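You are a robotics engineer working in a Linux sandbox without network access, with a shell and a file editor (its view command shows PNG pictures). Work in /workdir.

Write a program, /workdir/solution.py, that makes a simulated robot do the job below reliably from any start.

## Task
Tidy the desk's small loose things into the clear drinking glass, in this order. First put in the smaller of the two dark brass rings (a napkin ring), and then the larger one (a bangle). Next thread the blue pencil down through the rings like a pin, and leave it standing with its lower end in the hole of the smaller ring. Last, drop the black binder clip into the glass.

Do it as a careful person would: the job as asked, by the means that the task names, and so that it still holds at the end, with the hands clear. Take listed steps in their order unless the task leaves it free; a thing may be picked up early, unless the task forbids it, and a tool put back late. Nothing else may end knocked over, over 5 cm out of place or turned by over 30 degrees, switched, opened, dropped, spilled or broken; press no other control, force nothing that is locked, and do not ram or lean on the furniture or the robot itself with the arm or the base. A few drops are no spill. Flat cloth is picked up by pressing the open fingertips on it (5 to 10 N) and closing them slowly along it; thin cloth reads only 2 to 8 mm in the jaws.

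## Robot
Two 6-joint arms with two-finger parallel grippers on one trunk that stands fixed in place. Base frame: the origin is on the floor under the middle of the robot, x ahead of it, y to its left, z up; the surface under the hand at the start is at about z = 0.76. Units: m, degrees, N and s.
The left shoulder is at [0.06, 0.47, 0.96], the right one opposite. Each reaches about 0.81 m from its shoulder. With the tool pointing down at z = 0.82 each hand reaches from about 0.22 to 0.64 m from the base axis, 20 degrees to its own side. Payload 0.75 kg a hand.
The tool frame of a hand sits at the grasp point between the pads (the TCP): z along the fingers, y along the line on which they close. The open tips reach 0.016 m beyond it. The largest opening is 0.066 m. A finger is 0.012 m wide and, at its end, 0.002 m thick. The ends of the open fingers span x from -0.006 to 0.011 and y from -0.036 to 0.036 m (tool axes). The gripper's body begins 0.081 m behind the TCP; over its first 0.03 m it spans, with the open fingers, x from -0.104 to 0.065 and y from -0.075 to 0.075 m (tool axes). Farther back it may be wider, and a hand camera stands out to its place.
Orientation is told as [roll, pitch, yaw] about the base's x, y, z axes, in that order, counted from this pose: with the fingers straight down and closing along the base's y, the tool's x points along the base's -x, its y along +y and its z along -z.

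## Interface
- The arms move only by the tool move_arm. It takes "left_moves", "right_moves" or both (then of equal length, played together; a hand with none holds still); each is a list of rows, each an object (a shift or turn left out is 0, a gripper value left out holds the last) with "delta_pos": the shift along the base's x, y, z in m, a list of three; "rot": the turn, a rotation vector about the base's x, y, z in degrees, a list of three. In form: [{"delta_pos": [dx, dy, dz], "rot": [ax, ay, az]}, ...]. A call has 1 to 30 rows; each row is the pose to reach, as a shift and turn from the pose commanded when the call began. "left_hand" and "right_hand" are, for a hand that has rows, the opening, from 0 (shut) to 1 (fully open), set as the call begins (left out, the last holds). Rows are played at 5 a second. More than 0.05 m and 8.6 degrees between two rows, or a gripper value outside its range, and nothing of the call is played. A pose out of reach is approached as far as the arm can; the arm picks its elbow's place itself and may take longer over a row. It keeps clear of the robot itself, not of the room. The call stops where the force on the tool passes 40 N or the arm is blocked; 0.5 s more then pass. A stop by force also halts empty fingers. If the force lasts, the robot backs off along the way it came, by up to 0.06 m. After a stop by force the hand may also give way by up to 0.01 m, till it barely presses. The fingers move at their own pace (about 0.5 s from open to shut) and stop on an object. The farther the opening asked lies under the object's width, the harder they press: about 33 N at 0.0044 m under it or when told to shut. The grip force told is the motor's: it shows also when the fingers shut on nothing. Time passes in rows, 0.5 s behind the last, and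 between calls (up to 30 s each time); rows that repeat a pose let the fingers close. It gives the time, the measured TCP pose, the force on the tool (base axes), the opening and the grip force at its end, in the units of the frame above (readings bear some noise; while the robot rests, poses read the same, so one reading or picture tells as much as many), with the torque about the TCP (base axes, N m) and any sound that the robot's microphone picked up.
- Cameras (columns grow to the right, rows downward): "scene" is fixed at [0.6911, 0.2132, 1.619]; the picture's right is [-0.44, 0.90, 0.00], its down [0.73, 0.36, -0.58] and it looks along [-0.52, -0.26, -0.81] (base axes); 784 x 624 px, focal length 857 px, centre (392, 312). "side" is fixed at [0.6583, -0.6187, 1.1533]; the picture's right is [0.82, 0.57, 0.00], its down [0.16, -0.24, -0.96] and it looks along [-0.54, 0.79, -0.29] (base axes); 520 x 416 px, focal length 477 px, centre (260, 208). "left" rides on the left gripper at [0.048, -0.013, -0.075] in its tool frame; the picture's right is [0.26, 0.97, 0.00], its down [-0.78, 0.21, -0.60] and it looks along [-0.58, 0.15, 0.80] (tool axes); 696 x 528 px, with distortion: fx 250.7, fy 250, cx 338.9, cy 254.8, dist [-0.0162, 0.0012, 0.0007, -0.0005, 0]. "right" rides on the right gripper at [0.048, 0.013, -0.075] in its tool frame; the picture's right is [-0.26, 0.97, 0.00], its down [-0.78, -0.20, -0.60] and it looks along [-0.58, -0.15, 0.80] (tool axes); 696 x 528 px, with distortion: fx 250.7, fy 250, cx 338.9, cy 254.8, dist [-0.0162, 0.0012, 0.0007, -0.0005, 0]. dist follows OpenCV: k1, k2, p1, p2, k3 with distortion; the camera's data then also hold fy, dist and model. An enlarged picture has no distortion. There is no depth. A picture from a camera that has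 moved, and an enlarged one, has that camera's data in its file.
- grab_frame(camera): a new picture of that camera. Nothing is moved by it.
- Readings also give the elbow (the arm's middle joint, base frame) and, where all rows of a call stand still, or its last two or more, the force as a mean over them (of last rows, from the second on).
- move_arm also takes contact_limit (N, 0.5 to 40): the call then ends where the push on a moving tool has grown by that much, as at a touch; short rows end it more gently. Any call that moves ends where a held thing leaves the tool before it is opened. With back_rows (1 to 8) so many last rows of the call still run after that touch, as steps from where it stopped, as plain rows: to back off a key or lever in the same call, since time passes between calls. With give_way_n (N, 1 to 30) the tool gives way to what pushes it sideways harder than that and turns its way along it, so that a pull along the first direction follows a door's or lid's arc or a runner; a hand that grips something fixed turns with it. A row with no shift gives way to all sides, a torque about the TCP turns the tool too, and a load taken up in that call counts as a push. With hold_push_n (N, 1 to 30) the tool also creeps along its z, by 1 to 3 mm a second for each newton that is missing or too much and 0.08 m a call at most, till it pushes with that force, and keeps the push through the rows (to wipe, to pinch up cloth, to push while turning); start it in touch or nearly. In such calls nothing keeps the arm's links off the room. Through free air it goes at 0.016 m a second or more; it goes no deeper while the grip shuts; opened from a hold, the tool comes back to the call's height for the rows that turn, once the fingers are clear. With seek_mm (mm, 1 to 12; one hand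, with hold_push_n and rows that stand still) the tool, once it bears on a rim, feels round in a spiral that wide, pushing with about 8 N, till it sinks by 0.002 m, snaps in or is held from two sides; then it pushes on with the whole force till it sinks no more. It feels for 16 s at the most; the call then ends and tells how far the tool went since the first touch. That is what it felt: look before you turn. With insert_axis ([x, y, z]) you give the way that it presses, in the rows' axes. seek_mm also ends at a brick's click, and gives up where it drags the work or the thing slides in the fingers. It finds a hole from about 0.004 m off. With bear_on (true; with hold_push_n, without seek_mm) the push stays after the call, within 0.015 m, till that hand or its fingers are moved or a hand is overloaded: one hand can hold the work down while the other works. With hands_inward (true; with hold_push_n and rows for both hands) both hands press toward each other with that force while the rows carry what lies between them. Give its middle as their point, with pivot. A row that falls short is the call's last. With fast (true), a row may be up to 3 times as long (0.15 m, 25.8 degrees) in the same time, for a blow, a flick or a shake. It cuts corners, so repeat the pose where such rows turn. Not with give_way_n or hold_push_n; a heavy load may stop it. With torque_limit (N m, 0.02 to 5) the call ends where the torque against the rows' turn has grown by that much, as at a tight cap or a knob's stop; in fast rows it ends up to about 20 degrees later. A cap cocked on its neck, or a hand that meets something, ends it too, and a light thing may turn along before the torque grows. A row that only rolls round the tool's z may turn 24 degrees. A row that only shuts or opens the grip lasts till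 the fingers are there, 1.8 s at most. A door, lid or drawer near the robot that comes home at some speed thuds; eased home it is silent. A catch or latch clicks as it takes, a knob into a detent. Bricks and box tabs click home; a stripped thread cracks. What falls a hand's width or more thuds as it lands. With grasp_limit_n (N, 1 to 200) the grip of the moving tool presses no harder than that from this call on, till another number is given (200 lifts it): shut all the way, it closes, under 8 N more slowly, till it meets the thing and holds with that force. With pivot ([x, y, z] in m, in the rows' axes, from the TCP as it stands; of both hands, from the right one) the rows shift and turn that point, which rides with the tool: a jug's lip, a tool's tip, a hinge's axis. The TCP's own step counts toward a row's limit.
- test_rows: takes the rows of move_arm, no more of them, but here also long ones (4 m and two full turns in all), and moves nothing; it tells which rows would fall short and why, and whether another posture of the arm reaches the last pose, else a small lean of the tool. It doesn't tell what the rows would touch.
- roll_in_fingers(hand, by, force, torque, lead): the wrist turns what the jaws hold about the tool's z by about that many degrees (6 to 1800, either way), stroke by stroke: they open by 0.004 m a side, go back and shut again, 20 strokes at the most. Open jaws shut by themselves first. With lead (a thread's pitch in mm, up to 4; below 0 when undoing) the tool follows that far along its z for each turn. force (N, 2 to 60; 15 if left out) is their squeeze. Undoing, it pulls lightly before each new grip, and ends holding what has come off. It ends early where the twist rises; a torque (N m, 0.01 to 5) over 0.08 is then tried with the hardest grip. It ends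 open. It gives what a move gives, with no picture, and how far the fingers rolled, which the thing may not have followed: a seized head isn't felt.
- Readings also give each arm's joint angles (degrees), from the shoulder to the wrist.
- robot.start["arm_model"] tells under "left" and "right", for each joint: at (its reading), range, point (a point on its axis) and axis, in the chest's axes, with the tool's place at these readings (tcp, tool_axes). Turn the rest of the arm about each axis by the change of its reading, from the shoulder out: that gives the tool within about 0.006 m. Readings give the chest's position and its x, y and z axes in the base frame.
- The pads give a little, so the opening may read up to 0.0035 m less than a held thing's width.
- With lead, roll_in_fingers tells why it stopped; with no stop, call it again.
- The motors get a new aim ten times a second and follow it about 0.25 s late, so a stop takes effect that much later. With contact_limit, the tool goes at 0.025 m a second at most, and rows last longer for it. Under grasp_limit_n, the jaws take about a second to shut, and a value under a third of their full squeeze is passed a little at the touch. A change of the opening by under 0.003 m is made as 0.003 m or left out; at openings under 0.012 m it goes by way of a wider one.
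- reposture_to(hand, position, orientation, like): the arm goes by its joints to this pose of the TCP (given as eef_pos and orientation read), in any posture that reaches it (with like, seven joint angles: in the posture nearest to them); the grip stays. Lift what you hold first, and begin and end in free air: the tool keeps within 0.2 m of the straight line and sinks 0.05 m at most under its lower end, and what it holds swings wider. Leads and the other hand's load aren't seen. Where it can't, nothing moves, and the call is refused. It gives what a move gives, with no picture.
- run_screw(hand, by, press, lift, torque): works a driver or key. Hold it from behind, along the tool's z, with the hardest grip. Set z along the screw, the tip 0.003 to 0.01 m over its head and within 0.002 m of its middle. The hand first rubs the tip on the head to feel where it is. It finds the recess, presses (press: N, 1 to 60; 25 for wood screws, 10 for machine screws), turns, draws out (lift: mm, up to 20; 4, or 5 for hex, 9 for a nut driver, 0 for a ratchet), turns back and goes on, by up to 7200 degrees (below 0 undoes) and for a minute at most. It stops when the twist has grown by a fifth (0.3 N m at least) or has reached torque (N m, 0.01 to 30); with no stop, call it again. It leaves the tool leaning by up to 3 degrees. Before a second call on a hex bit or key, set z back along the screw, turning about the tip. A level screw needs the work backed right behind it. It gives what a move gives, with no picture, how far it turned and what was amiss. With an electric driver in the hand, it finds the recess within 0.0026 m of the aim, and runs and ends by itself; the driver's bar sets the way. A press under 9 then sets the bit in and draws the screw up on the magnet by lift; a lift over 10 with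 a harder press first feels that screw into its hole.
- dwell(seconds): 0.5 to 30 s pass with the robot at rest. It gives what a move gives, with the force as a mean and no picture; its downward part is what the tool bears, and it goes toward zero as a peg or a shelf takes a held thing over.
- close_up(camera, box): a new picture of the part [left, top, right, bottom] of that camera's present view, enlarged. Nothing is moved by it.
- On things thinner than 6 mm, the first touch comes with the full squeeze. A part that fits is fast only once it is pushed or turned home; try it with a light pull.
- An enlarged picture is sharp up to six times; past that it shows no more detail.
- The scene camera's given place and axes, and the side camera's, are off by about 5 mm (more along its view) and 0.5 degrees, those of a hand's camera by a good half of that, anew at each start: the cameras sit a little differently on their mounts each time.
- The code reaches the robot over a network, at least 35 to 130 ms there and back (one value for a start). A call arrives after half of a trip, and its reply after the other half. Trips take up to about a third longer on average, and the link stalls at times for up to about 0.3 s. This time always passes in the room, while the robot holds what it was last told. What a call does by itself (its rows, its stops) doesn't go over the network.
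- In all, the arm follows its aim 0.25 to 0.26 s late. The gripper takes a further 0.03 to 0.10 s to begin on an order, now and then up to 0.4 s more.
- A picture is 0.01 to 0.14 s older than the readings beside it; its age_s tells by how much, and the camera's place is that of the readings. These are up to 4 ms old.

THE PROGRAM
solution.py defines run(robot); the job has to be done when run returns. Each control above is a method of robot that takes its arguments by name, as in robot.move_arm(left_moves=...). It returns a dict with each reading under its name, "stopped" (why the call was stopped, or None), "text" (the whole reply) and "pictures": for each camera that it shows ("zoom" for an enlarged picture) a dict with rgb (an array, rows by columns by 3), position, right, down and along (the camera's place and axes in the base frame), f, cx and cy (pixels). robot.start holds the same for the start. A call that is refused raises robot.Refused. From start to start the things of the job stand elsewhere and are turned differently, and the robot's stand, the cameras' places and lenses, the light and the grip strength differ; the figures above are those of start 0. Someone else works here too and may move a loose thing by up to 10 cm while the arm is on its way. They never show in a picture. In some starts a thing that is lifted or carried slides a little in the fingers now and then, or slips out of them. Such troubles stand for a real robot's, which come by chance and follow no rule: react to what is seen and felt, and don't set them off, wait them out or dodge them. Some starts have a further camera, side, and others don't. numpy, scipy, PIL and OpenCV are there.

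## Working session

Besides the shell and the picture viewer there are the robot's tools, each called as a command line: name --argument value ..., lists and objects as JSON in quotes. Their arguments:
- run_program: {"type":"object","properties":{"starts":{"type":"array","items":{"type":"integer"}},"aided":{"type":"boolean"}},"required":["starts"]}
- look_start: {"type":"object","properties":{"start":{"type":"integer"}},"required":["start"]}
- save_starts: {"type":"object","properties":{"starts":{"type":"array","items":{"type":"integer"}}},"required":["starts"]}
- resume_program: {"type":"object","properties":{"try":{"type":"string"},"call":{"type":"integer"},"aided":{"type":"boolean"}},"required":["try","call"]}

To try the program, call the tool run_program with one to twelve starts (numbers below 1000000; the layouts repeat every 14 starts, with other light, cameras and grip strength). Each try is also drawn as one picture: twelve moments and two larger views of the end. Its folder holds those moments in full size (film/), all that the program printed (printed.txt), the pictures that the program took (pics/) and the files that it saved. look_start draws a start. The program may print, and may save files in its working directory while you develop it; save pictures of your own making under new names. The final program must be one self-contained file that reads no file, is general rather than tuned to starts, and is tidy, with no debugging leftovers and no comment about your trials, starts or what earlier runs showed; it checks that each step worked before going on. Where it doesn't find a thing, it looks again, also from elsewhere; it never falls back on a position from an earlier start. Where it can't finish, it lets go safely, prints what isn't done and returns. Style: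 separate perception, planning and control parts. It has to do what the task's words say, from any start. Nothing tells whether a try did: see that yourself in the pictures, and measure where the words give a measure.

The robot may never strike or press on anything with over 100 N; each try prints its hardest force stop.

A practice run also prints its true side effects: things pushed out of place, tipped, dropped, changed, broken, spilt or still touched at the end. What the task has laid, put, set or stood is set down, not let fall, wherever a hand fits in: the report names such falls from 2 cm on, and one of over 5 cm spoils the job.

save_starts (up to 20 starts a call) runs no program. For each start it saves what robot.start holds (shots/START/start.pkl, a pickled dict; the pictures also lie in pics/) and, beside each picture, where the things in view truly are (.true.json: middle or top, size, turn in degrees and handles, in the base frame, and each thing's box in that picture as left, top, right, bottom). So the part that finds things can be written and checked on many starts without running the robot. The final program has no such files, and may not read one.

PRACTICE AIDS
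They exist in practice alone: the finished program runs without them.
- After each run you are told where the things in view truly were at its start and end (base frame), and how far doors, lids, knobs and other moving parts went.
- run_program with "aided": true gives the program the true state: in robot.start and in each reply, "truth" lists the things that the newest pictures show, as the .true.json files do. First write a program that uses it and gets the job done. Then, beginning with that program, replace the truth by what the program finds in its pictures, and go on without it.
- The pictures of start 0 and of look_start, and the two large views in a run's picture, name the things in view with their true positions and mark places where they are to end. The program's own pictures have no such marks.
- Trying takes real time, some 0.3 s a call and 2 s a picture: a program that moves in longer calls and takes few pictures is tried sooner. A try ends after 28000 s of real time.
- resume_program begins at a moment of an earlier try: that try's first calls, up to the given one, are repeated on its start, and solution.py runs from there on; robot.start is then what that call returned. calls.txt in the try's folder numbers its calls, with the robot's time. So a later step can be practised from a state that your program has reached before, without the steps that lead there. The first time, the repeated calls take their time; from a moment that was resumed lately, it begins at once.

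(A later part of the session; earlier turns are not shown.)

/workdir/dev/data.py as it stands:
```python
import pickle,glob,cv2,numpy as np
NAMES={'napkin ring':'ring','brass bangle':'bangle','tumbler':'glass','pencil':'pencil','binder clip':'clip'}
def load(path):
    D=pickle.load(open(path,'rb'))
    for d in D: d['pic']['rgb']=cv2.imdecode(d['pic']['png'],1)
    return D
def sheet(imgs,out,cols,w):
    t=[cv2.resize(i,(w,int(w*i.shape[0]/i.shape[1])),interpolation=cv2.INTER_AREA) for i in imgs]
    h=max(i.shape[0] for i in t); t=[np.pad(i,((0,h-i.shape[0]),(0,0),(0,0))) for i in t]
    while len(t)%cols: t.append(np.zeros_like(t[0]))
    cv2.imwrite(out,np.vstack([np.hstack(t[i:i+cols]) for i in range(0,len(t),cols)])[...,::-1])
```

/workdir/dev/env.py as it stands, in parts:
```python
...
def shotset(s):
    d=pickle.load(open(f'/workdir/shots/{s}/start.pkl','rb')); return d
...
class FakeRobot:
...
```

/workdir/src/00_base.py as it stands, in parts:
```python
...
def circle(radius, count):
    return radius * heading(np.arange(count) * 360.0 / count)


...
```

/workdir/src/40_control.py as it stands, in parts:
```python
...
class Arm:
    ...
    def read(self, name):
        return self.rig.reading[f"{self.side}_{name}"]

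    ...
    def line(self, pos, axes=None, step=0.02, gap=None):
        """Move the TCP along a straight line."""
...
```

```bash
cd /workdir; cat src/25_room.py src/40_control.py; cat dev/env.py
```

```text
# ======================================================================================
# Perception: the cameras together, and the room
# ======================================================================================

WORK_CENTRE, WORK_HALF = np.array([0.44, 0.03, DESK_Z]), (0.25, 0.36)
SURE = {RING: 0.5, BANGLE: 0.5, GLASS: 0.42, PENCIL: 0.45, CLIP: 0.47}


@dataclass
class Shot:
    """A picture as the robot gives it; for a hand's camera, with that hand's readings."""
    camera: str
    view: View
    pos: np.ndarray
    axes: np.ndarray = None
    gap: float = None


def agreed(sightings):
    """Of the sightings of one kind of thing, those about the place that most of them name."""
    def about(thing):
        return [(shot, other) for shot, other in sightings if norm((other.point - thing.point)[:2]) < 0.05]

    return max((about(thing) for _, thing in sightings), key=lambda group: sum(t.score ** 3 for _, t in group), default=[])


def register(sightings, hands):
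    """The turn and shift of each camera, and the places of the things, that bring all sightings into agreement."""
    cameras = sorted({shot.camera for shot, _ in sightings})
    kinds = sorted({thing.kind for _, thing in sightings})
    doubts = np.array([[3.5] * 3 + [0.004] * 3 if camera in hands else [0.5] * 3 + [0.007] * 3 for camera in cameras])
    rough = np.array([np.mean([t.point[:2] for _, t in sightings if t.kind == kind], axis=0) for kind in kinds])

    def unpack(x):
        errors = x[:doubts.size].reshape(doubts.shape) * doubts
        places = rough + 0.01 * x[doubts.size:].reshape(rough.shape)
        return ({camera: (turn(error[:3]), error[3:]) for camera, error in zip(cameras, errors)},
                {kind: at_height(place, REST_Z[kind]) for kind, place in zip(kinds, places)})

    def misfit(x):
        errors, places = unpack(x)
        rows = [x[:doubts.size]]
        for shot, thing in sightings:
            spin, shift = errors[shot.camera]
            miss = (places[thing.kind] - shift - shot.pos) @ spin + shot.pos - thing.point
            ray = thing.point - shot.view.position
            along = miss @ unit(ray)
            sideways = 0.002 if thing.kind in RADIUS else 0.004
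            rows.append(np.r_[(miss - along * unit(ray)) / sideways,
                              along / (0.002 + 0.02 * norm(ray)) * (thing.kind in RADIUS)])
        return np.concatenate(rows)

    return unpack(least_squares(misfit, np.zeros(doubts.size + rough.size), loss="soft_l1").x)


class Eyes:
    """Takes pictures, and knows how far each camera lies off its given place."""

    def __init__(self, rig):
        self.rig = rig
        pictures = rig.reading["pictures"]
        self.gains = {camera: white_balance(picture["rgb"]) for camera, picture in pictures.items()}
        self.fixed = [camera for camera in pictures if camera not in rig.arms]
        self.mounts = {side: np.zeros(3) for side in rig.arms}
        self.errors = {camera: (np.eye(3), np.zeros(3)) for camera in pictures}
        self.first = [self.wrap(camera, picture) for camera, picture in pictures.items()]

    def wrap(self, camera, picture):
        view = View(picture, self.gains[camera])
        arm = self.rig.arms.get(camera)
        return Shot(camera, view, *arm.told_pose, arm.gap) if arm else Shot(camera, view, view.position)

    def shoot(self, camera):
        return self.wrap(camera, self.rig.robot.grab_frame(camera=camera)["pictures"][camera])

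    def mounted(self, shot):
        """A shot with a hand's camera put where it truly sits on the hand."""
        if shot.camera not in self.mounts:
            return shot
        view = shot.view.moved(shot.axes @ self.mounts[shot.camera])
        hide_fingers(view, shot.pos, shot.axes, shot.gap)
        return replace(shot, view=view)

    def corrected(self, shot):
        spin, shift = self.errors[shot.camera]
        return self.mounted(shot).view.moved(shift, spin, shot.pos)

    def look(self, camera):
        return self.corrected(self.shoot(camera))

    def sight(self, side):
        """What a hand's camera sees with the fingers open, in tool axes."""
        shot = next(self.mounted(shot) for shot in self.first if shot.camera == side)
        return shot.view.moved(-shot.pos, shot.axes.T, shot.pos)

    def calibrate(self, shots):
        """Find the cameras' errors from pictures that were taken with the fingers open."""
        for side in self.mounts:
            self.mounts[side] = fit_mount([shot for shot in shots if shot.camera == side])
        shots = [self.mounted(shot) for shot in shots if shot.camera != "side"]
        sightings = []
        for kind in SURE:
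            sightings += agreed([(shot, thing) for shot in shots
                                 for thing in find_things(shot.view, kind, WORK_CENTRE, WORK_HALF)[:1]
                                 if thing.score > SURE[kind] + (0.1 if kind == PENCIL else 0.03)])
        if not sightings:
            return {}
        errors, places = register(sightings, self.mounts)
        self.errors.update(errors)
        for side, arm in self.rig.arms.items():
            arm.kin.skew, arm.kin.offset = self.errors[side]
        best = {thing.kind: (shot, thing) for shot, thing in sorted(sightings, key=lambda pair: pair[1].score)}
        return {kind: replace(thing, point=places[kind], way=UP if kind in RADIUS else
                              heading(azimuth_of(self.errors[shot.camera][0] @ thing.way)))
                for kind, (shot, thing) in best.items()}


def on_plane(view, point, z):
    """Where the line of sight through a point meets a level plane."""
    ray = point - view.position
    return view.position + ray * (z - view.position[2]) / ray[2]


def spot(view, kind, centre=WORK_CENTRE, half=WORK_HALF, least=0.75):
    """The thing of some kind that a view shows at rest on the desk, or None."""
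    for thing in find_things(view, kind, centre, half, least)[:1]:
        if thing.score > SURE[kind]:
            near = norm(thing.point - view.position) < 0.25
            return thing if near else replace(thing, point=on_plane(view, thing.point, REST_Z[kind]))
    return None


class Room:
    """The things, and the clutter that the hands have to keep clear of."""

    CELL = 0.008
    LOW, HIGH = np.array([0.19, -0.5, DESK_Z + 0.004]), np.array([0.8, 0.55, DESK_Z + 0.27])
    PAPER_TOP, CLUTTER_TOP, BACK = DESK_Z + 0.05, DESK_Z + 0.135, 0.65
    STAND_FRONT, STAND_TOP = 0.18, 0.832

    def __init__(self, views, things):
        self.things = things
        self.done = set()
        ticks = [np.arange(low, high, self.CELL) for low, high in zip(self.LOW, self.HIGH)]
        cells = grid(*ticks).reshape(*map(len, ticks), 3)
        filled = (cells[..., 2] < self.CLUTTER_TOP) | (cells[..., 0] > self.BACK)
        pale, shown = 0, 0
        for view in views:
            wood, paper = self.surfaces(view)
            filled &= lookup(wood, view.project(cells)) < 0.5
            pale = pale + lookup(paper, view.project(cells[:, :, 2]))
            shown = shown + view.shows(cells[:, :, 2])
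        paper = ndimage.binary_opening(pale > 0.4 * shown + 0.1, np.ones((8, 8)))
        filled &= ~(ndimage.binary_dilation(paper, iterations=5)[..., None] & (cells[..., 2] > self.PAPER_TOP))
        filled = np.logical_and.accumulate(filled, axis=2)
        filled &= ndimage.binary_opening(filled[..., 0], np.ones((2, 2)))[..., None]
        self.distance = self.CELL * (ndimage.distance_transform_edt(~filled) - ndimage.distance_transform_edt(filled))

    def surfaces(self, view):
        """Which pixels of a view show bare wood or one of the things, and which show paper."""
        red, green, blue = np.moveaxis(np.log(blur(view.rgb, 1.0) + 4), -1, 0)
        redness, light = red - blue, (red + green + blue) / 3
        sample = (view.clear > 0) & (redness > 0.15)
        if sample.sum() < 500:
            return 0 * view.clear, 0 * view.clear
        wood = (red - green > max(0.3 * np.median((red - green)[sample]), 0.07)).astype(np.float32)
        paper = (light > np.median(light[sample]) + 0.5) * (1 - wood)
        for thing in self.things.values():
            centres, radius = thing.spine()
            if thing.kind == GLASS:
                centres = np.vstack([centres, centres - [0, 0, RIM_Z - DESK_Z]])
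            balls = centres[:, None] + (radius + 0.006) * np.vstack([circle(1.0, 8), UP])
            cv2.fillConvexPoly(wood, cv2.convexHull(view.project(balls.reshape(-1, 3)).astype(np.int32)), 1)
        return cv2.erode(wood * view.clear, np.ones((3, 3))), paper * view.clear

    def from_clutter(self, points):
        """The distance to where clutter may be; it is negative inside."""
        inside = np.clip(points, self.LOW, self.HIGH - self.CELL)
        index = np.round((inside - self.LOW) / self.CELL).astype(int)
        return self.distance[index[..., 0], index[..., 1], index[..., 2]] + np.linalg.norm(points - inside, axis=-1)

    def from_glass(self, points, hollow=False):
        out = np.linalg.norm((points - self.things[GLASS].point)[..., :2], axis=-1) - 0.038
        over = points[..., 2] - RIM_Z
        if hollow:
            return np.hypot(out - 0.055 * np.minimum(over, 0), np.maximum(over, 0)) - 0.002
        over = over - 0.008 * (BANGLE in self.done)
        return np.where((out > 0) & (over > 0), np.hypot(out, over), np.maximum(out, over)) - 0.002

    def from_known(self, points, skip=(), hollow=False):
        """The distance to the robot's stand, the glass and the loose things."""
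        ahead, over = points[..., 0] - self.STAND_FRONT, points[..., 2] - self.STAND_TOP
        distance = np.where((ahead > 0) & (over > 0), np.hypot(ahead, over), np.maximum(ahead, over))
        distance = np.minimum(distance, self.from_glass(points, hollow))
        for kind, thing in self.things.items():
            if kind != GLASS and kind not in skip and (kind == PENCIL or kind not in self.done):
                centres, radius = thing.spine()
                near = np.linalg.norm(points - centres.mean(axis=0), axis=-1) < 0.05 + norm(np.ptp(centres, axis=0)) / 2
                distance[near] = np.minimum(distance[near], cKDTree(centres).query(points[near])[0] - radius)
        return distance

    def follow_glass(self, glass):
        """Take a new place of the glass, with all that is in it."""
        shift = glass.point - self.things[GLASS].point
        for kind in self.done | {GLASS}:
            self.things[kind] = replace(self.things[kind], point=self.things[kind].point + shift)
        return norm(shift[:2])

# ======================================================================================
# Control
# ======================================================================================


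class Blocked(Exception):
    """A move ended against something."""


class Arm:
    """Moves one arm, and makes up for the play that friction leaves in its joints."""

    PLAY = np.array([0.11, 1.0, 0.3, 0.11, 0.11, 0.12])
    ROWS_PER_CALL = 28

    def __init__(self, rig, side):
        self.rig, self.side = rig, side
        start = rig.reading
        self.kin = Kinematics(start["arm_model"][side], start["chest position"])
        self.forget_command()

    def forget_command(self):
        self.command = self.q
        self.slack = np.zeros(6)

    def read(self, name):
        return self.rig.reading[f"{self.side}_{name}"]

    @property
    def q(self):
        return self.kin.from_reading(self.read("joint angles"))

    @property
    def told_pose(self):
        axes = Rotation.from_euler("xyz", self.read("orientation"), degrees=True).as_matrix() @ TOOL_DOWN
        return np.array(self.read("eef_pos")), axes

    @property
    def pos(self):
        return self.kin.corrected(*self.told_pose)[0]

    @property
    def axes(self):
        return self.kin.corrected(*self.told_pose)[1]

    @property
    def gap(self):
        return self.read("finger_gap")

    def play(self, q):
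        """Half the width of each joint's dead band; the shoulder's grows with its load."""
        reach = norm((self.kin.chain(q)[1] - self.kin.shoulder)[:2])
        return self.PLAY + np.array([0, 0.9 * max(reach - 0.35, 0), 0, 0, 0, 0])

    def send(self, rows, gap=None, **options):
        options[f"{self.side}_moves"] = [{"delta_pos": [float(x) for x in shift], "rot": [float(x) for x in spin]}
                                         for shift, spin in rows]
        if gap is not None:
            options[f"{self.side}_hand"] = float(np.clip(gap / FULL_GAP, 0, 1))
        self.rig.reading = self.rig.robot.move_arm(**options)
        if self.rig.reading["stopped"]:
            self.forget_command()
            raise Blocked(self.rig.reading["stopped"])

    def follow(self, path, gap=None):
        """Go through a list of joint angles; a joint that reverses is first taken across its dead band."""
        for first in range(0, len(path), self.ROWS_PER_CALL):
            before = self.q
            play = self.play(before)
            droop = self.command - before - self.slack * play
            from_pos, from_axes = self.kin.chain(self.command)[2:]
            rows = []
            for q in path[first:first + self.ROWS_PER_CALL]:
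                self.slack = np.clip(self.slack + (q - before) / 0.1, -1, 1)
                self.command = q + droop + self.slack * play
                pos, axes = self.kin.chain(self.command)[2:]
                rows.append((pos - from_pos, turn_between(from_axes, axes)))
                before = q
            self.send(rows, gap)

    def line(self, pos, axes=None, step=0.02, gap=None):
        """Move the TCP along a straight line."""
        q = self.q
        from_pos, from_axes = self.kin.pose(q)
        shift = pos - self.pos
        spin = np.zeros(3) if axes is None else turn_between(self.axes, axes)
        count = int(max(norm(shift) / step, norm(spin) / 5)) + 1
        share = np.linspace(0, 1, count + 1)[1:, None]
        self.follow(self.kin.joints(from_pos + share * shift, turn(share * spin) @ from_axes), gap)

    def trim(self, pos, within=0.0008, tries=3):
        """Take out a small error of position with the joints that have little play."""
        for _ in range(tries):
            error = pos - self.pos
            if not within < norm(error) < 0.02:
                return
            q = self.q
            shift, spin = self.kin.jacobian(q)
            with_shoulder = norm(error) > 0.005
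            reluctance = np.diag([0.1, 0.1 if with_shoulder else 10, 0.1, 0.2, 0.1, 0.1])
            system = np.vstack([1000 * shift, (2.0 if with_shoulder else 0.3) * spin, reluctance])
            change = np.linalg.lstsq(system, np.r_[1000 * error, np.zeros(9)], rcond=None)[0]
            self.follow([q + change])

    def grip(self, gap, **options):
        self.send([(np.zeros(3), np.zeros(3))] * 2, gap, **options)


class Rig:
    """The robot, its newest readings and its two arms."""

    def __init__(self, robot):
        self.robot = robot
        self.reading = robot.start
        self.arms = {side: Arm(self, side) for side in ("left", "right")}

import sys,glob,time; sys.path.insert(0,'/workdir/dev')
from data import *
for _f in sorted(glob.glob('/workdir/src/[0-4]*.py')): exec(compile(open(_f).read(),_f,'exec'))
np.set_printoptions(precision=4,suppress=True,linewidth=200)
def shotset(s):
    d=pickle.load(open(f'/workdir/shots/{s}/start.pkl','rb')); return d
def axes_of(d,side): return Rotation.from_euler('xyz',d[side+'_orientation'],degrees=True).as_matrix()@TOOL_DOWN
KIND={'napkin ring':RING,'brass bangle':BANGLE,'tumbler':GLASS,'pencil':PENCIL,'binder clip':CLIP}
def true_thing(t):
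    k=KIND[t['name']]; c=np.array(t['centre'])
    if k==PENCIL: w=heading(t['yaw']); return Thing(k,c+w*0.086,w)
    if k==CLIP: w=heading(t['yaw']+90); return Thing(k,at_height(c-w*0.0155,REST_Z[k]),w)
    return Thing(k,at_height(c,REST_Z[k]))
def views_of(path):
    """calibrated views of a collection run"""
    D=load(path); gains={d['cam']:white_balance(d['pic']['rgb']) for d in D if d['tag']=='start'}
    mount={}
    for side in('left','right'):
        mount[side]=fit_mount([Shot(side,View(d['pic'],gains[side]),d['tcp'],d['axes'],d['gap']) for d in D if d['cam']==side and d['tag'] in('start','near','far')])
    for d in D:
        v=View(d['pic'],gains[d['cam']])
        if d['cam'] in mount: v=v.moved(d['axes']@mount[d['cam']]); hide_fingers(v,d['tcp'],d['axes'],d['gap'])
        d['view']=v; d['true']={KIND[t['name']]:true_thing(t) for t in d['truth'] or [] if t['name'] in KIND}
    return D
class FakeRobot:
    def __init__(s,start): s.start=start
def offline(s):
    """rig, eyes and room from a collection run"""
    D=load(f'/workdir/runs/012_start{s}/data.pkl'); st=shotset(s%20)
    st['pictures']={d['cam']:d['pic'] for d in D if d['tag']=='start'}
    rig=Rig(FakeRobot(st)); eyes=Eyes(rig)
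    shots=[Shot(d['cam'],View(d['pic'],eyes.gains[d['cam']]),d['pic']['position'] if d['tcp'] is None else d['tcp'],d['axes'],d['gap']) for d in D if d['tag'] in('start','near','far')]
    eyes.first=shots[:4]
    things=eyes.calibrate(shots); room=Room([eyes.corrected(x) for x in shots],things)
    T={}
    for d in D[:10]:
        for t in d['truth'] or []: T[t['name']+(str(t['centre']) if t['name']=='lid' else '')]=t
    return rig,eyes,room,T
```

```bash
cd /workdir; cat dev/collect.py; cat dev/data.py; cat dev/t7.py; cat shots/0/pics/*scene*.true.json 2>/dev/null | head -c 3000; ls shots/0 shots/0/pics
```

```text
exec(open('/workdir/src/00_base.py').read()); exec(open('/workdir/src/40_control.py').read())
import pickle
np.set_printoptions(precision=4,suppress=True,linewidth=200)
def thing(r,n):
    for t in r['truth']:
        if t['name']==n: return t
def tool(az,lean):
    return turn([0,0,az])@turn([0,-lean,0])@TOOL_DOWN
def jgo(A,pos,R,gap=None):
    q0=A.q; q1=A.kin.joints(pos,R)
    s=np.linspace(0,1,201)[:,None]; P,X=A.kin.pose(q0+s*(q1-q0))
    L=np.linalg.norm(np.diff(P,axis=0),axis=1).sum(); T=np.linalg.norm(Rotation.from_matrix(X[1:]@np.swapaxes(X[:-1],1,2)).as_rotvec(degrees=True),axis=1).sum()
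    n=int(max(L/0.025,T/5))+1
    A.follow(q0+np.linspace(0,1,n+1)[1:,None]*(q1-q0),gap)
def pull(A,pos,R):
    pos=pos.copy()
    while A.kin.stretch(pos,R)>0.975: pos[:2]-=0.005*unit((pos-A.kin.shoulder)[:2])
    return pos
def run(robot):
    rig=Rig(robot); L,Rr=rig.arms.values(); out=[]
    rng=np.random.default_rng(int(abs(L.pos[0])*1e5))
    truth={}
    def keep(tag,cam,r,key):
        p=r['pictures'][key]; A=rig.arms.get(cam)
        for t in r.get('truth',[]): truth[t['name']]=t
        q={k:v for k,v in p.items() if k!='rgb'}; q['png']=cv2.imencode('.png',p['rgb'])[1]
        out.append(dict(tag=tag,cam=cam,pic=q,truth=r.get('truth'),tcp=A and A.pos,axes=A and A.axes,gap=A and A.gap)); return p
    def shot(tag,cam): return keep(tag,cam,robot.grab_frame(camera=cam),cam)
    def zoom(tag,cam,box): return keep(tag,cam,robot.close_up(camera=cam,box=[int(b) for b in box]),'zoom')
    for cam in robot.start['pictures']: keep('start',cam,robot.start,cam)
    for tag,x in (('near',0.31),('far',0.47)):
        for A,s in ((L,1),(Rr,-1)): jgo(A,np.array([x,0.2*s,1.04]),TOOL_DOWN)
        for cam in ('left','right','scene'): shot(tag,cam)
    for A in (L,Rr): zoom('tips',A.side,[200,100,490,320])
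    def park(A): jgo(A,np.array([0.30,0.42*np.sign(A.kin.shoulder[1]),1.06]),TOOL_DOWN)
    park(L);park(Rr)
    for cam in robot.start['pictures']:
        if cam in('scene','side'): shot('park',cam)
    for name in ('napkin ring','brass bangle','binder clip','pencil','tumbler'):
        t=truth[name]; c=np.array(t['centre'])
        A=min((L,Rr),key=lambda a:norm(c-a.kin.shoulder))
        g=np.array(truth['tumbler']['centre'])
        az=azimuth_of(c-A.kin.shoulder)+rng.uniform(-40,40)
        top=0.852 if name=='tumbler' else 0.766
        lean=0
        while A.kin.stretch(at_height(c,top+0.05),tool(az,lean))>0.97 and lean<30: lean+=5
        R=tool(az,lean)
        gap={'napkin ring':0,'brass bangle':0.012,'binder clip':0.05,'pencil':0.03,'tumbler':0.015}[name]
        jgo(A,pull(A,at_height(c,1.0),R),R,gap)
        A.line(pull(A,at_height(c,max(top+0.13,0.9)),R)); shot('high '+name,A.side)
        c=np.array(truth[name]['centre']); g=np.array(truth['tumbler']['centre'])
        if name=='tumbler' or norm((c-g)[:2])>0.1:
            A.line(pull(A,at_height(c,top+0.05),R)); shot('low '+name,A.side)
        if name in('binder clip','pencil'): zoom('zoom '+name,A.side,[200,20,490,240])
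        A.line(pull(A,at_height(c,1.0),R)); park(A)
    pickle.dump(out,open('data.pkl','wb'))
import pickle,glob,cv2,numpy as np
NAMES={'napkin ring':'ring','brass bangle':'bangle','tumbler':'glass','pencil':'pencil','binder clip':'clip'}
def load(path):
    D=pickle.load(open(path,'rb'))
    for d in D: d['pic']['rgb']=cv2.imdecode(d['pic']['png'],1)
    return D
def sheet(imgs,out,cols,w):
    t=[cv2.resize(i,(w,int(w*i.shape[0]/i.shape[1])),interpolation=cv2.INTER_AREA) for i in imgs]
    h=max(i.shape[0] for i in t); t=[np.pad(i,((0,h-i.shape[0]),(0,0),(0,0))) for i in t]
    while len(t)%cols: t.append(np.zeros_like(t[0]))
    cv2.imwrite(out,np.vstack([np.hstack(t[i:i+cols]) for i in range(0,len(t),cols)])[...,::-1])
exec(open('/workdir/dev/env.py').read())
ims=[]
for s in range(14,21):
    t0=time.time(); rig,eyes,room,T=offline(s)
    print(s,round(time.time()-t0),{c:np.r_[Rotation.from_matrix(e[0]).as_rotvec(degrees=True),e[1]*1000].round(1).tolist() for c,e in eyes.errors.items() if c in('left','right')},[((room.things[k].point-true_thing(T[n]).point)[:2]*1000).round().tolist() for n,k in KIND.items() if k in room.things])
    h=(room.distance<0).sum(2)*room.CELL; im=cv2.applyColorMap(np.clip(h/0.16*255,0,255).astype(np.uint8),cv2.COLORMAP_JET)[...,::-1]; im=cv2.resize(im,None,fx=4,fy=4,interpolation=0)
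    for n,t in T.items():
        c=((np.array(t['centre'])-room.LOW)/room.CELL+0.5)*4; cv2.circle(im,(int(c[1]),int(c[0])),3,(255,255,255),-1); cv2.putText(im,n[:4],(int(c[1]),int(c[0])),0,0.4,(255,255,255))
    ims.append(im)
sheet(ims,'v/a.png',3,528)
{"time_s": 0.0, "things": [{"name": "napkin ring", "centre": [0.239, -0.02, 0.766], "size": [0.057, 0.057, 0.017], "yaw": 6.0, "tilt": 0, "foot_top_z": [0.758, 0.774], "box": [363, 363, 408, 402]}, {"name": "tumbler", "centre": [0.391, 0.005, 0.806], "size": [0.08, 0.078, 0.092], "yaw": 66.0, "tilt": 0, "foot_top_z": [0.76, 0.852], "box": [297, 431, 380, 537]}, {"name": "brass bangle", "centre": [0.275, -0.122, 0.766], "size": [0.077, 0.077, 0.017], "yaw": 121.0, "tilt": 0, "foot_top_z": [0.758, 0.774], "box": [262, 347, 324, 401]}, {"name": "pencil", "centre": [0.239, 0.182, 0.764], "size": [0.172, 0.008, 0.008], "yaw": 73.0, "tilt": 0, "foot_top_z": [0.76, 0.768], "box": [489, 404, 621, 506]}, {"name": "binder clip", "centre": [0.484, -0.068, 0.768], "size": [0.032, 0.053, 0.017], "yaw": 14.0, "tilt": 0, "foot_top_z": [0.76, 0.777], "box": [207, 528, 262, 566]}, {"name": "lid", "centre": [0.575, 0.03, 0.844], "size": [0.044, 0.044, 0.014], "yaw": -90.0, "tilt": 0, "foot_top_z": [0.837, 0.851]}, {"name": "lid", "centre": [0.54, -0.03, 0.799], "size": [0.038, 0.038, 0.014], "yaw": -90.0, "tilt": 0, "foot_top_z": [0.792, 0.806], "box": [213, 586, 255, 624]}, {"name": "vitamin bottle", "centre": [0.575, 0.03, 0.804], "size": [0.048, 0.048, 0.088], "yaw": -90.0, "tilt": 0, "foot_top_z": [0.76, 0.848]}, {"name": "balm jar", "centre": [0.54, -0.03, 0.781], "size": [0.04, 0.04, 0.043], "yaw": -90.0, "tilt": 0, "foot_top_z": [0.76, 0.803], "box": [216, 601, 260, 624]}, {"name": "stapled report", "centre": [0.5, 0.32, 0.773], "size":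 [0.216, 0.279, 0.008], "yaw": -70.0, "tilt": 0, "foot_top_z": [0.769, 0.777], "box": [482, 582, 710, 624]}, {"name": "file folder", "centre": [0.55, 0.302, 0.798], "size": [0.298, 0.232, 0.009], "yaw": 58.0, "tilt": 0, "foot_top_z": [0.794, 0.803], "box": [487, 575, 596, 624]}, {"name": "file folder", "centre": [0.51, 0.326, 0.781], "size": [0.298, 0.232, 0.009], "yaw": 14.0, "tilt": 0, "foot_top_z": [0.777, 0.786], "box": [489, 570, 737, 624]}, {"name": "lid", "centre": [0.67, 0.09, 0.879], "size": [0.049, 0.049, 0.014], "yaw": -90.0, "tilt": 0, "foot_top_z": [0.872, 0.886]}, {"name": "letter", "centre": [0.55, 0.32, 0.803], "corners": [[0.726, 0.327, 0.803], [0.587, 0.492, 0.803], [0.374, 0.313, 0.803], [0.512, 0.148, 0.803]], "top_z": 0.804, "own_corners": [[0.374, 0.313, 0.803], [0.512, 0.148, 0.803], [0.726, 0.327, 0.803], [0.587, 0.492, 0.803]], "lies_open": 1.0, "box": [583, 608, 648, 624]}, {"name": "stapled report", "centre": [0.54, 0.32, 0.79], "size": [0.216, 0.279, 0.008], "yaw": -30.0, "tilt": 0, "foot_top_z": [0.786, 0.794], "box": [574, 586, 602, 620]}, {"name": "file folder", "centre": [0.47, 0.35, 0.764], "size": [0.298, 0.232, 0.009], "yaw": -30.0, "tilt": 0, "foot_top_z": [0.76, 0.769], "box": [603, 542, 743, 624]}]}shots/0:
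pics
start.pkl

shots/0/pics:
000_left.json
000_left.png
000_left.true.json
000_right.json
000_right.png
000_right.true.json
000_scene.json
000_scene.png
000_scene.true.json
000_side.json
000_side.png
000_side.true.json
```

View /workdir/start0/pics/000_scene.png

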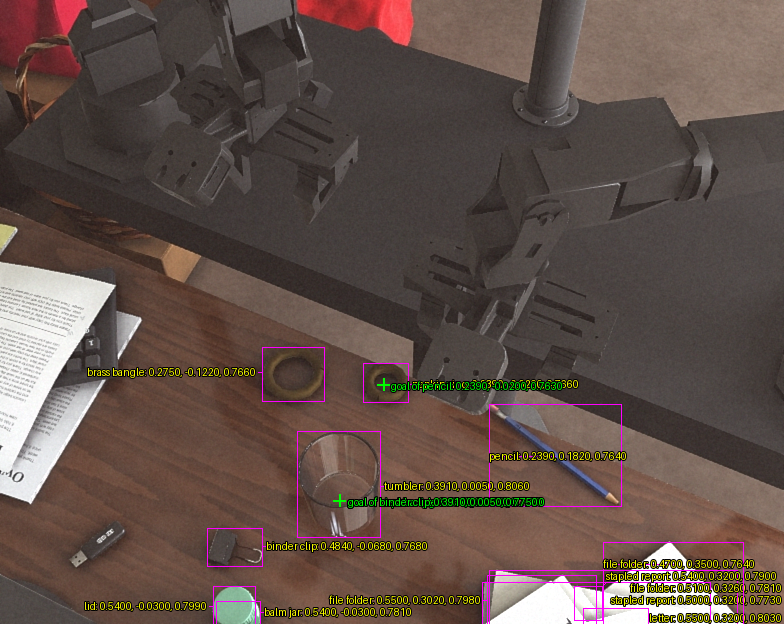

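```bash
cd /workdir; cat > dev/lay.py <<'E'
import json,glob,numpy as np,cv2
ims=[]
for s in range(14):
    T={}
    for f in sorted(glob.glob(f'shots/{s}/pics/*.true.json')):
        for t in json.load(open(f))['things']: T[t['name']+str(np.round(t['centre'],2))]=t
    im=np.full((330,450,3),255,np.uint8)
    P=lambda x,y:(int((0.45-y)*500),int((0.82-x)*500))
    cv2.line(im,P(0.18,0.5),P(0.18,-0.5),(0,0,0))
    for t in T.values():
        if 'size' not in t: continue
        c=t['centre'];sz=t['size'];a=np.radians(t.get('yaw',0)); u=np.array([np.cos(a),np.sin(a)]);v=np.array([-u[1],u[0]])
        col={'napkin ring':(0,160,255),'brass bangle':(0,100,160),'tumbler':(0,160,0),'pencil':(255,0,0),'binder clip':(0,0,0)}.get(t['name'],(170,170,170))
        if t['name'] in('napkin ring','brass bangle','tumbler','vitamin bottle','balm jar'): cv2.circle(im,P(*c[:2]),int(sz[0]*250),col,2)
        else: cv2.polylines(im,[np.array([P(*(np.array(c[:2])+i*u*sz[0]/2+j*v*sz[1]/2)) for i,j in((1,1),(1,-1),(-1,-1),(-1,1))])],True,col,1 if col[0]==170 else 2)
        if t['name']=='pencil': cv2.circle(im,P(*(np.array(c[:2])+u*0.086)),4,(0,0,255),-1)
        if t['name']=='binder clip': cv2.circle(im,P(*(np.array(c[:2])+v*0.026)),4,(0,0,255),-1)
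        if col[0]==170 and t['name'] not in('lid','file folder','stapled report'): cv2.putText(im,t['name'][:5]+'%d'%((t['foot_top_z'][1]-0.76)*100),P(*c[:2]),0,0.35,(100,100,100))
    cv2.putText(im,str(s),(5,20),0,0.7,(0,0,0),2); cv2.rectangle(im,(0,0),(449,329),(0,0,0))
    ims.append(im)
ims+= [np.full_like(im,255)]*2
cv2.imwrite('v/lay.png',np.vstack([np.hstack(ims[i:i+4]) for i in range(0,16,4)]))
E
python dev/lay.py
```

```text
(no output)
```

View /workdir/v/lay.png

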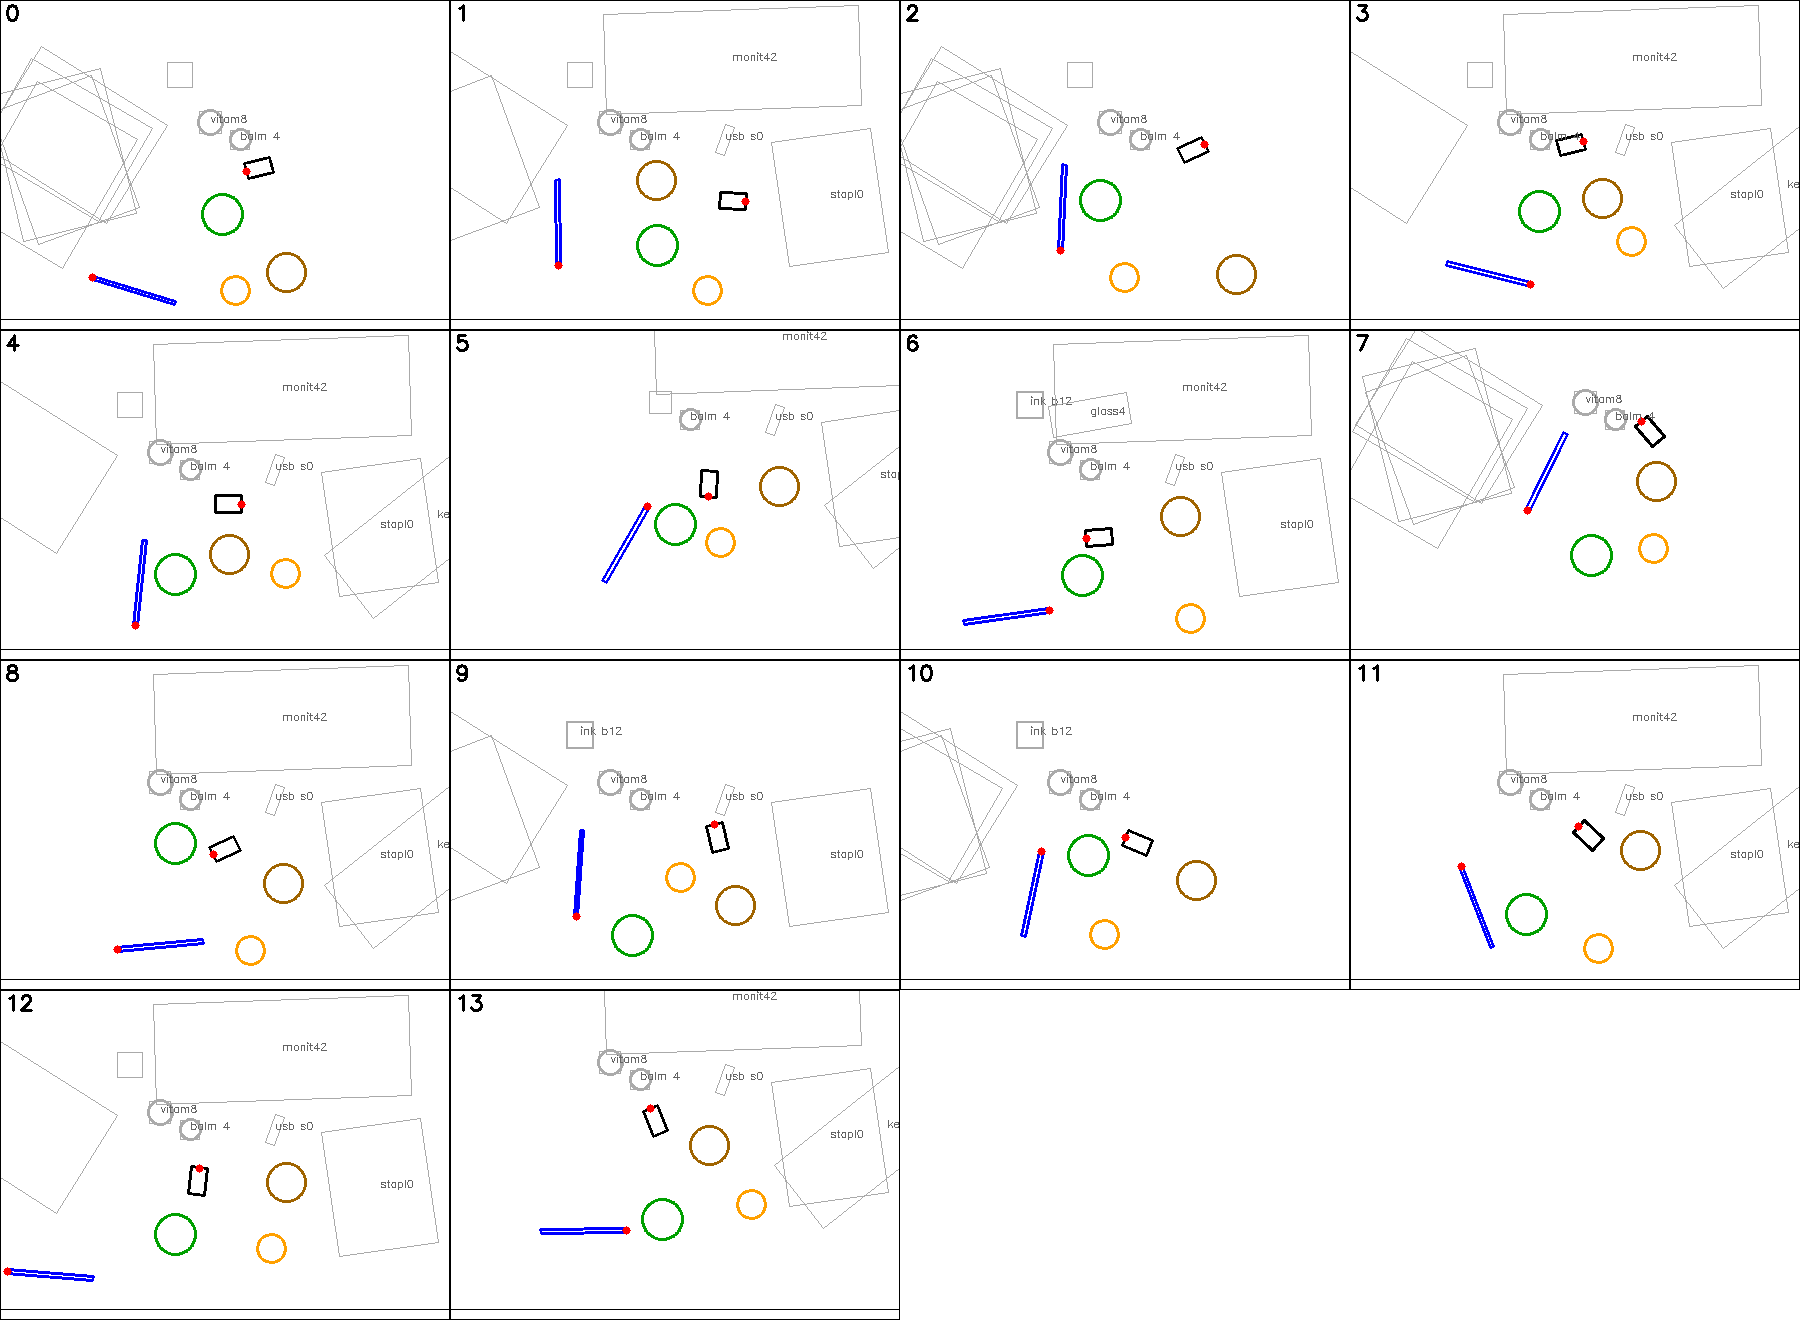

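```bash
cd /workdir; cat > /tmp/k.py <<'E'
exec(open('/workdir/dev/env.py').read())
rig=Rig(FakeRobot(shotset(0)))
for a in rig.arms.values(): print(a.kin.upper,a.kin.fore,a.kin.hand,a.kin.limits.tolist(),a.q,a.kin.signs)
# cache offline rooms
import pickle
E
python /tmp/k.py; ls runs/012_start14; head -c 1200 runs/012_start14/calls.txt; ls runs/011_start4 runs/011_start4/*/ | head -40
```

```text
0.30581834477349457 0.3000052832868115 0.19972253252950703 [[-175.0, 175.0], [-104.0, 70.0], [2.0, 178.0], [-175.0, 175.0], [-105.0, 126.0], [-175.0, 175.0]] [-51.6  15.6  73.7  -0.   91.6 -51.5] [-1.  1.  1. -1.  1. -1.]
0.30582715706751745 0.29999969999985 0.19981326282306686 [[-175.0, 175.0], [-104.0, 70.0], [2.0, 178.0], [-175.0, 175.0], [-105.0, 126.0], [-175.0, 175.0]] [60.1 14.1 68.9  0.1 97.6 60. ] [1. 1. 1. 1. 1. 1.]
calls.txt
data.pkl
film
film.png
pics
printed.txt
solution.py
1 1.7 s move_arm
2 2.8 s move_arm
3 2.9 s grab_frame
4 3.0 s grab_frame
5 3.0 s grab_frame
6 5.0 s move_arm
7 7.0 s move_arm
8 7.0 s grab_frame
9 7.1 s grab_frame
10 7.2 s grab_frame
11 7.2 s close_up
12 7.3 s close_up
13 10.3 s move_arm
14 13.3 s move_arm
15 13.3 s grab_frame
16 13.4 s grab_frame
17 17.6 s move_arm
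18 19.1 s move_arm
19 19.2 s grab_frame
20 20.9 s move_arm
21 20.9 s grab_frame
22 23.5 s move_arm
23 27.7 s move_arm
24 31.6 s move_arm
25 33.2 s move_arm
26 33.2 s grab_frame
27 34.9 s move_arm
28 35.0 s grab_frame
29 37.6 s move_arm
30 41.7 s move_arm
31 45.4 s move_arm
32 47.0 s move_arm
33 47.0 s grab_frame
34 48.7 s move_arm
35 48.8 s grab_frame
36 48.9 s close_up
37 51.4 s move_arm
38 55.2 s move_arm
39 59.6 s move_arm
40 61.1 s move_arm
41 61.2 s grab_frame
42 62.8 s move_arm
43 62.8 s grab_frame
44 62.9 s close_up
45 65.5 s move_arm
46 69.9 s move_arm
47 74.2 s move_arm
48 75.0 s move_arm
49 75.0 s grab_frame
50 76.4 s move_arm
51 76.5 s grab_frame
52 78.1 s move_arm
53 82.4 s move_arm
runs/011_start4:
calls.txt
film
film.png
pics
printed.txt
solution.py

runs/011_start4/film/:
00_0s.png
01_16s.png
02_33s.png
03_53s.png
04_69s.png
05_89s.png
06_113s.png
07_133s.png
08_157s.png
09_184s.png
10_217s.png
11_241s.png

runs/011_start4/pics/:
000_left.json
000_left.png
000_right.json
000_right.png
000_scene.json
000_scene.png
000_side.json
000_side.png
025_right.json
025_right.png
033_right.json
033_right.png
035_right.json
035_right.png
051_right.json
051_right.png
065_right.json
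```

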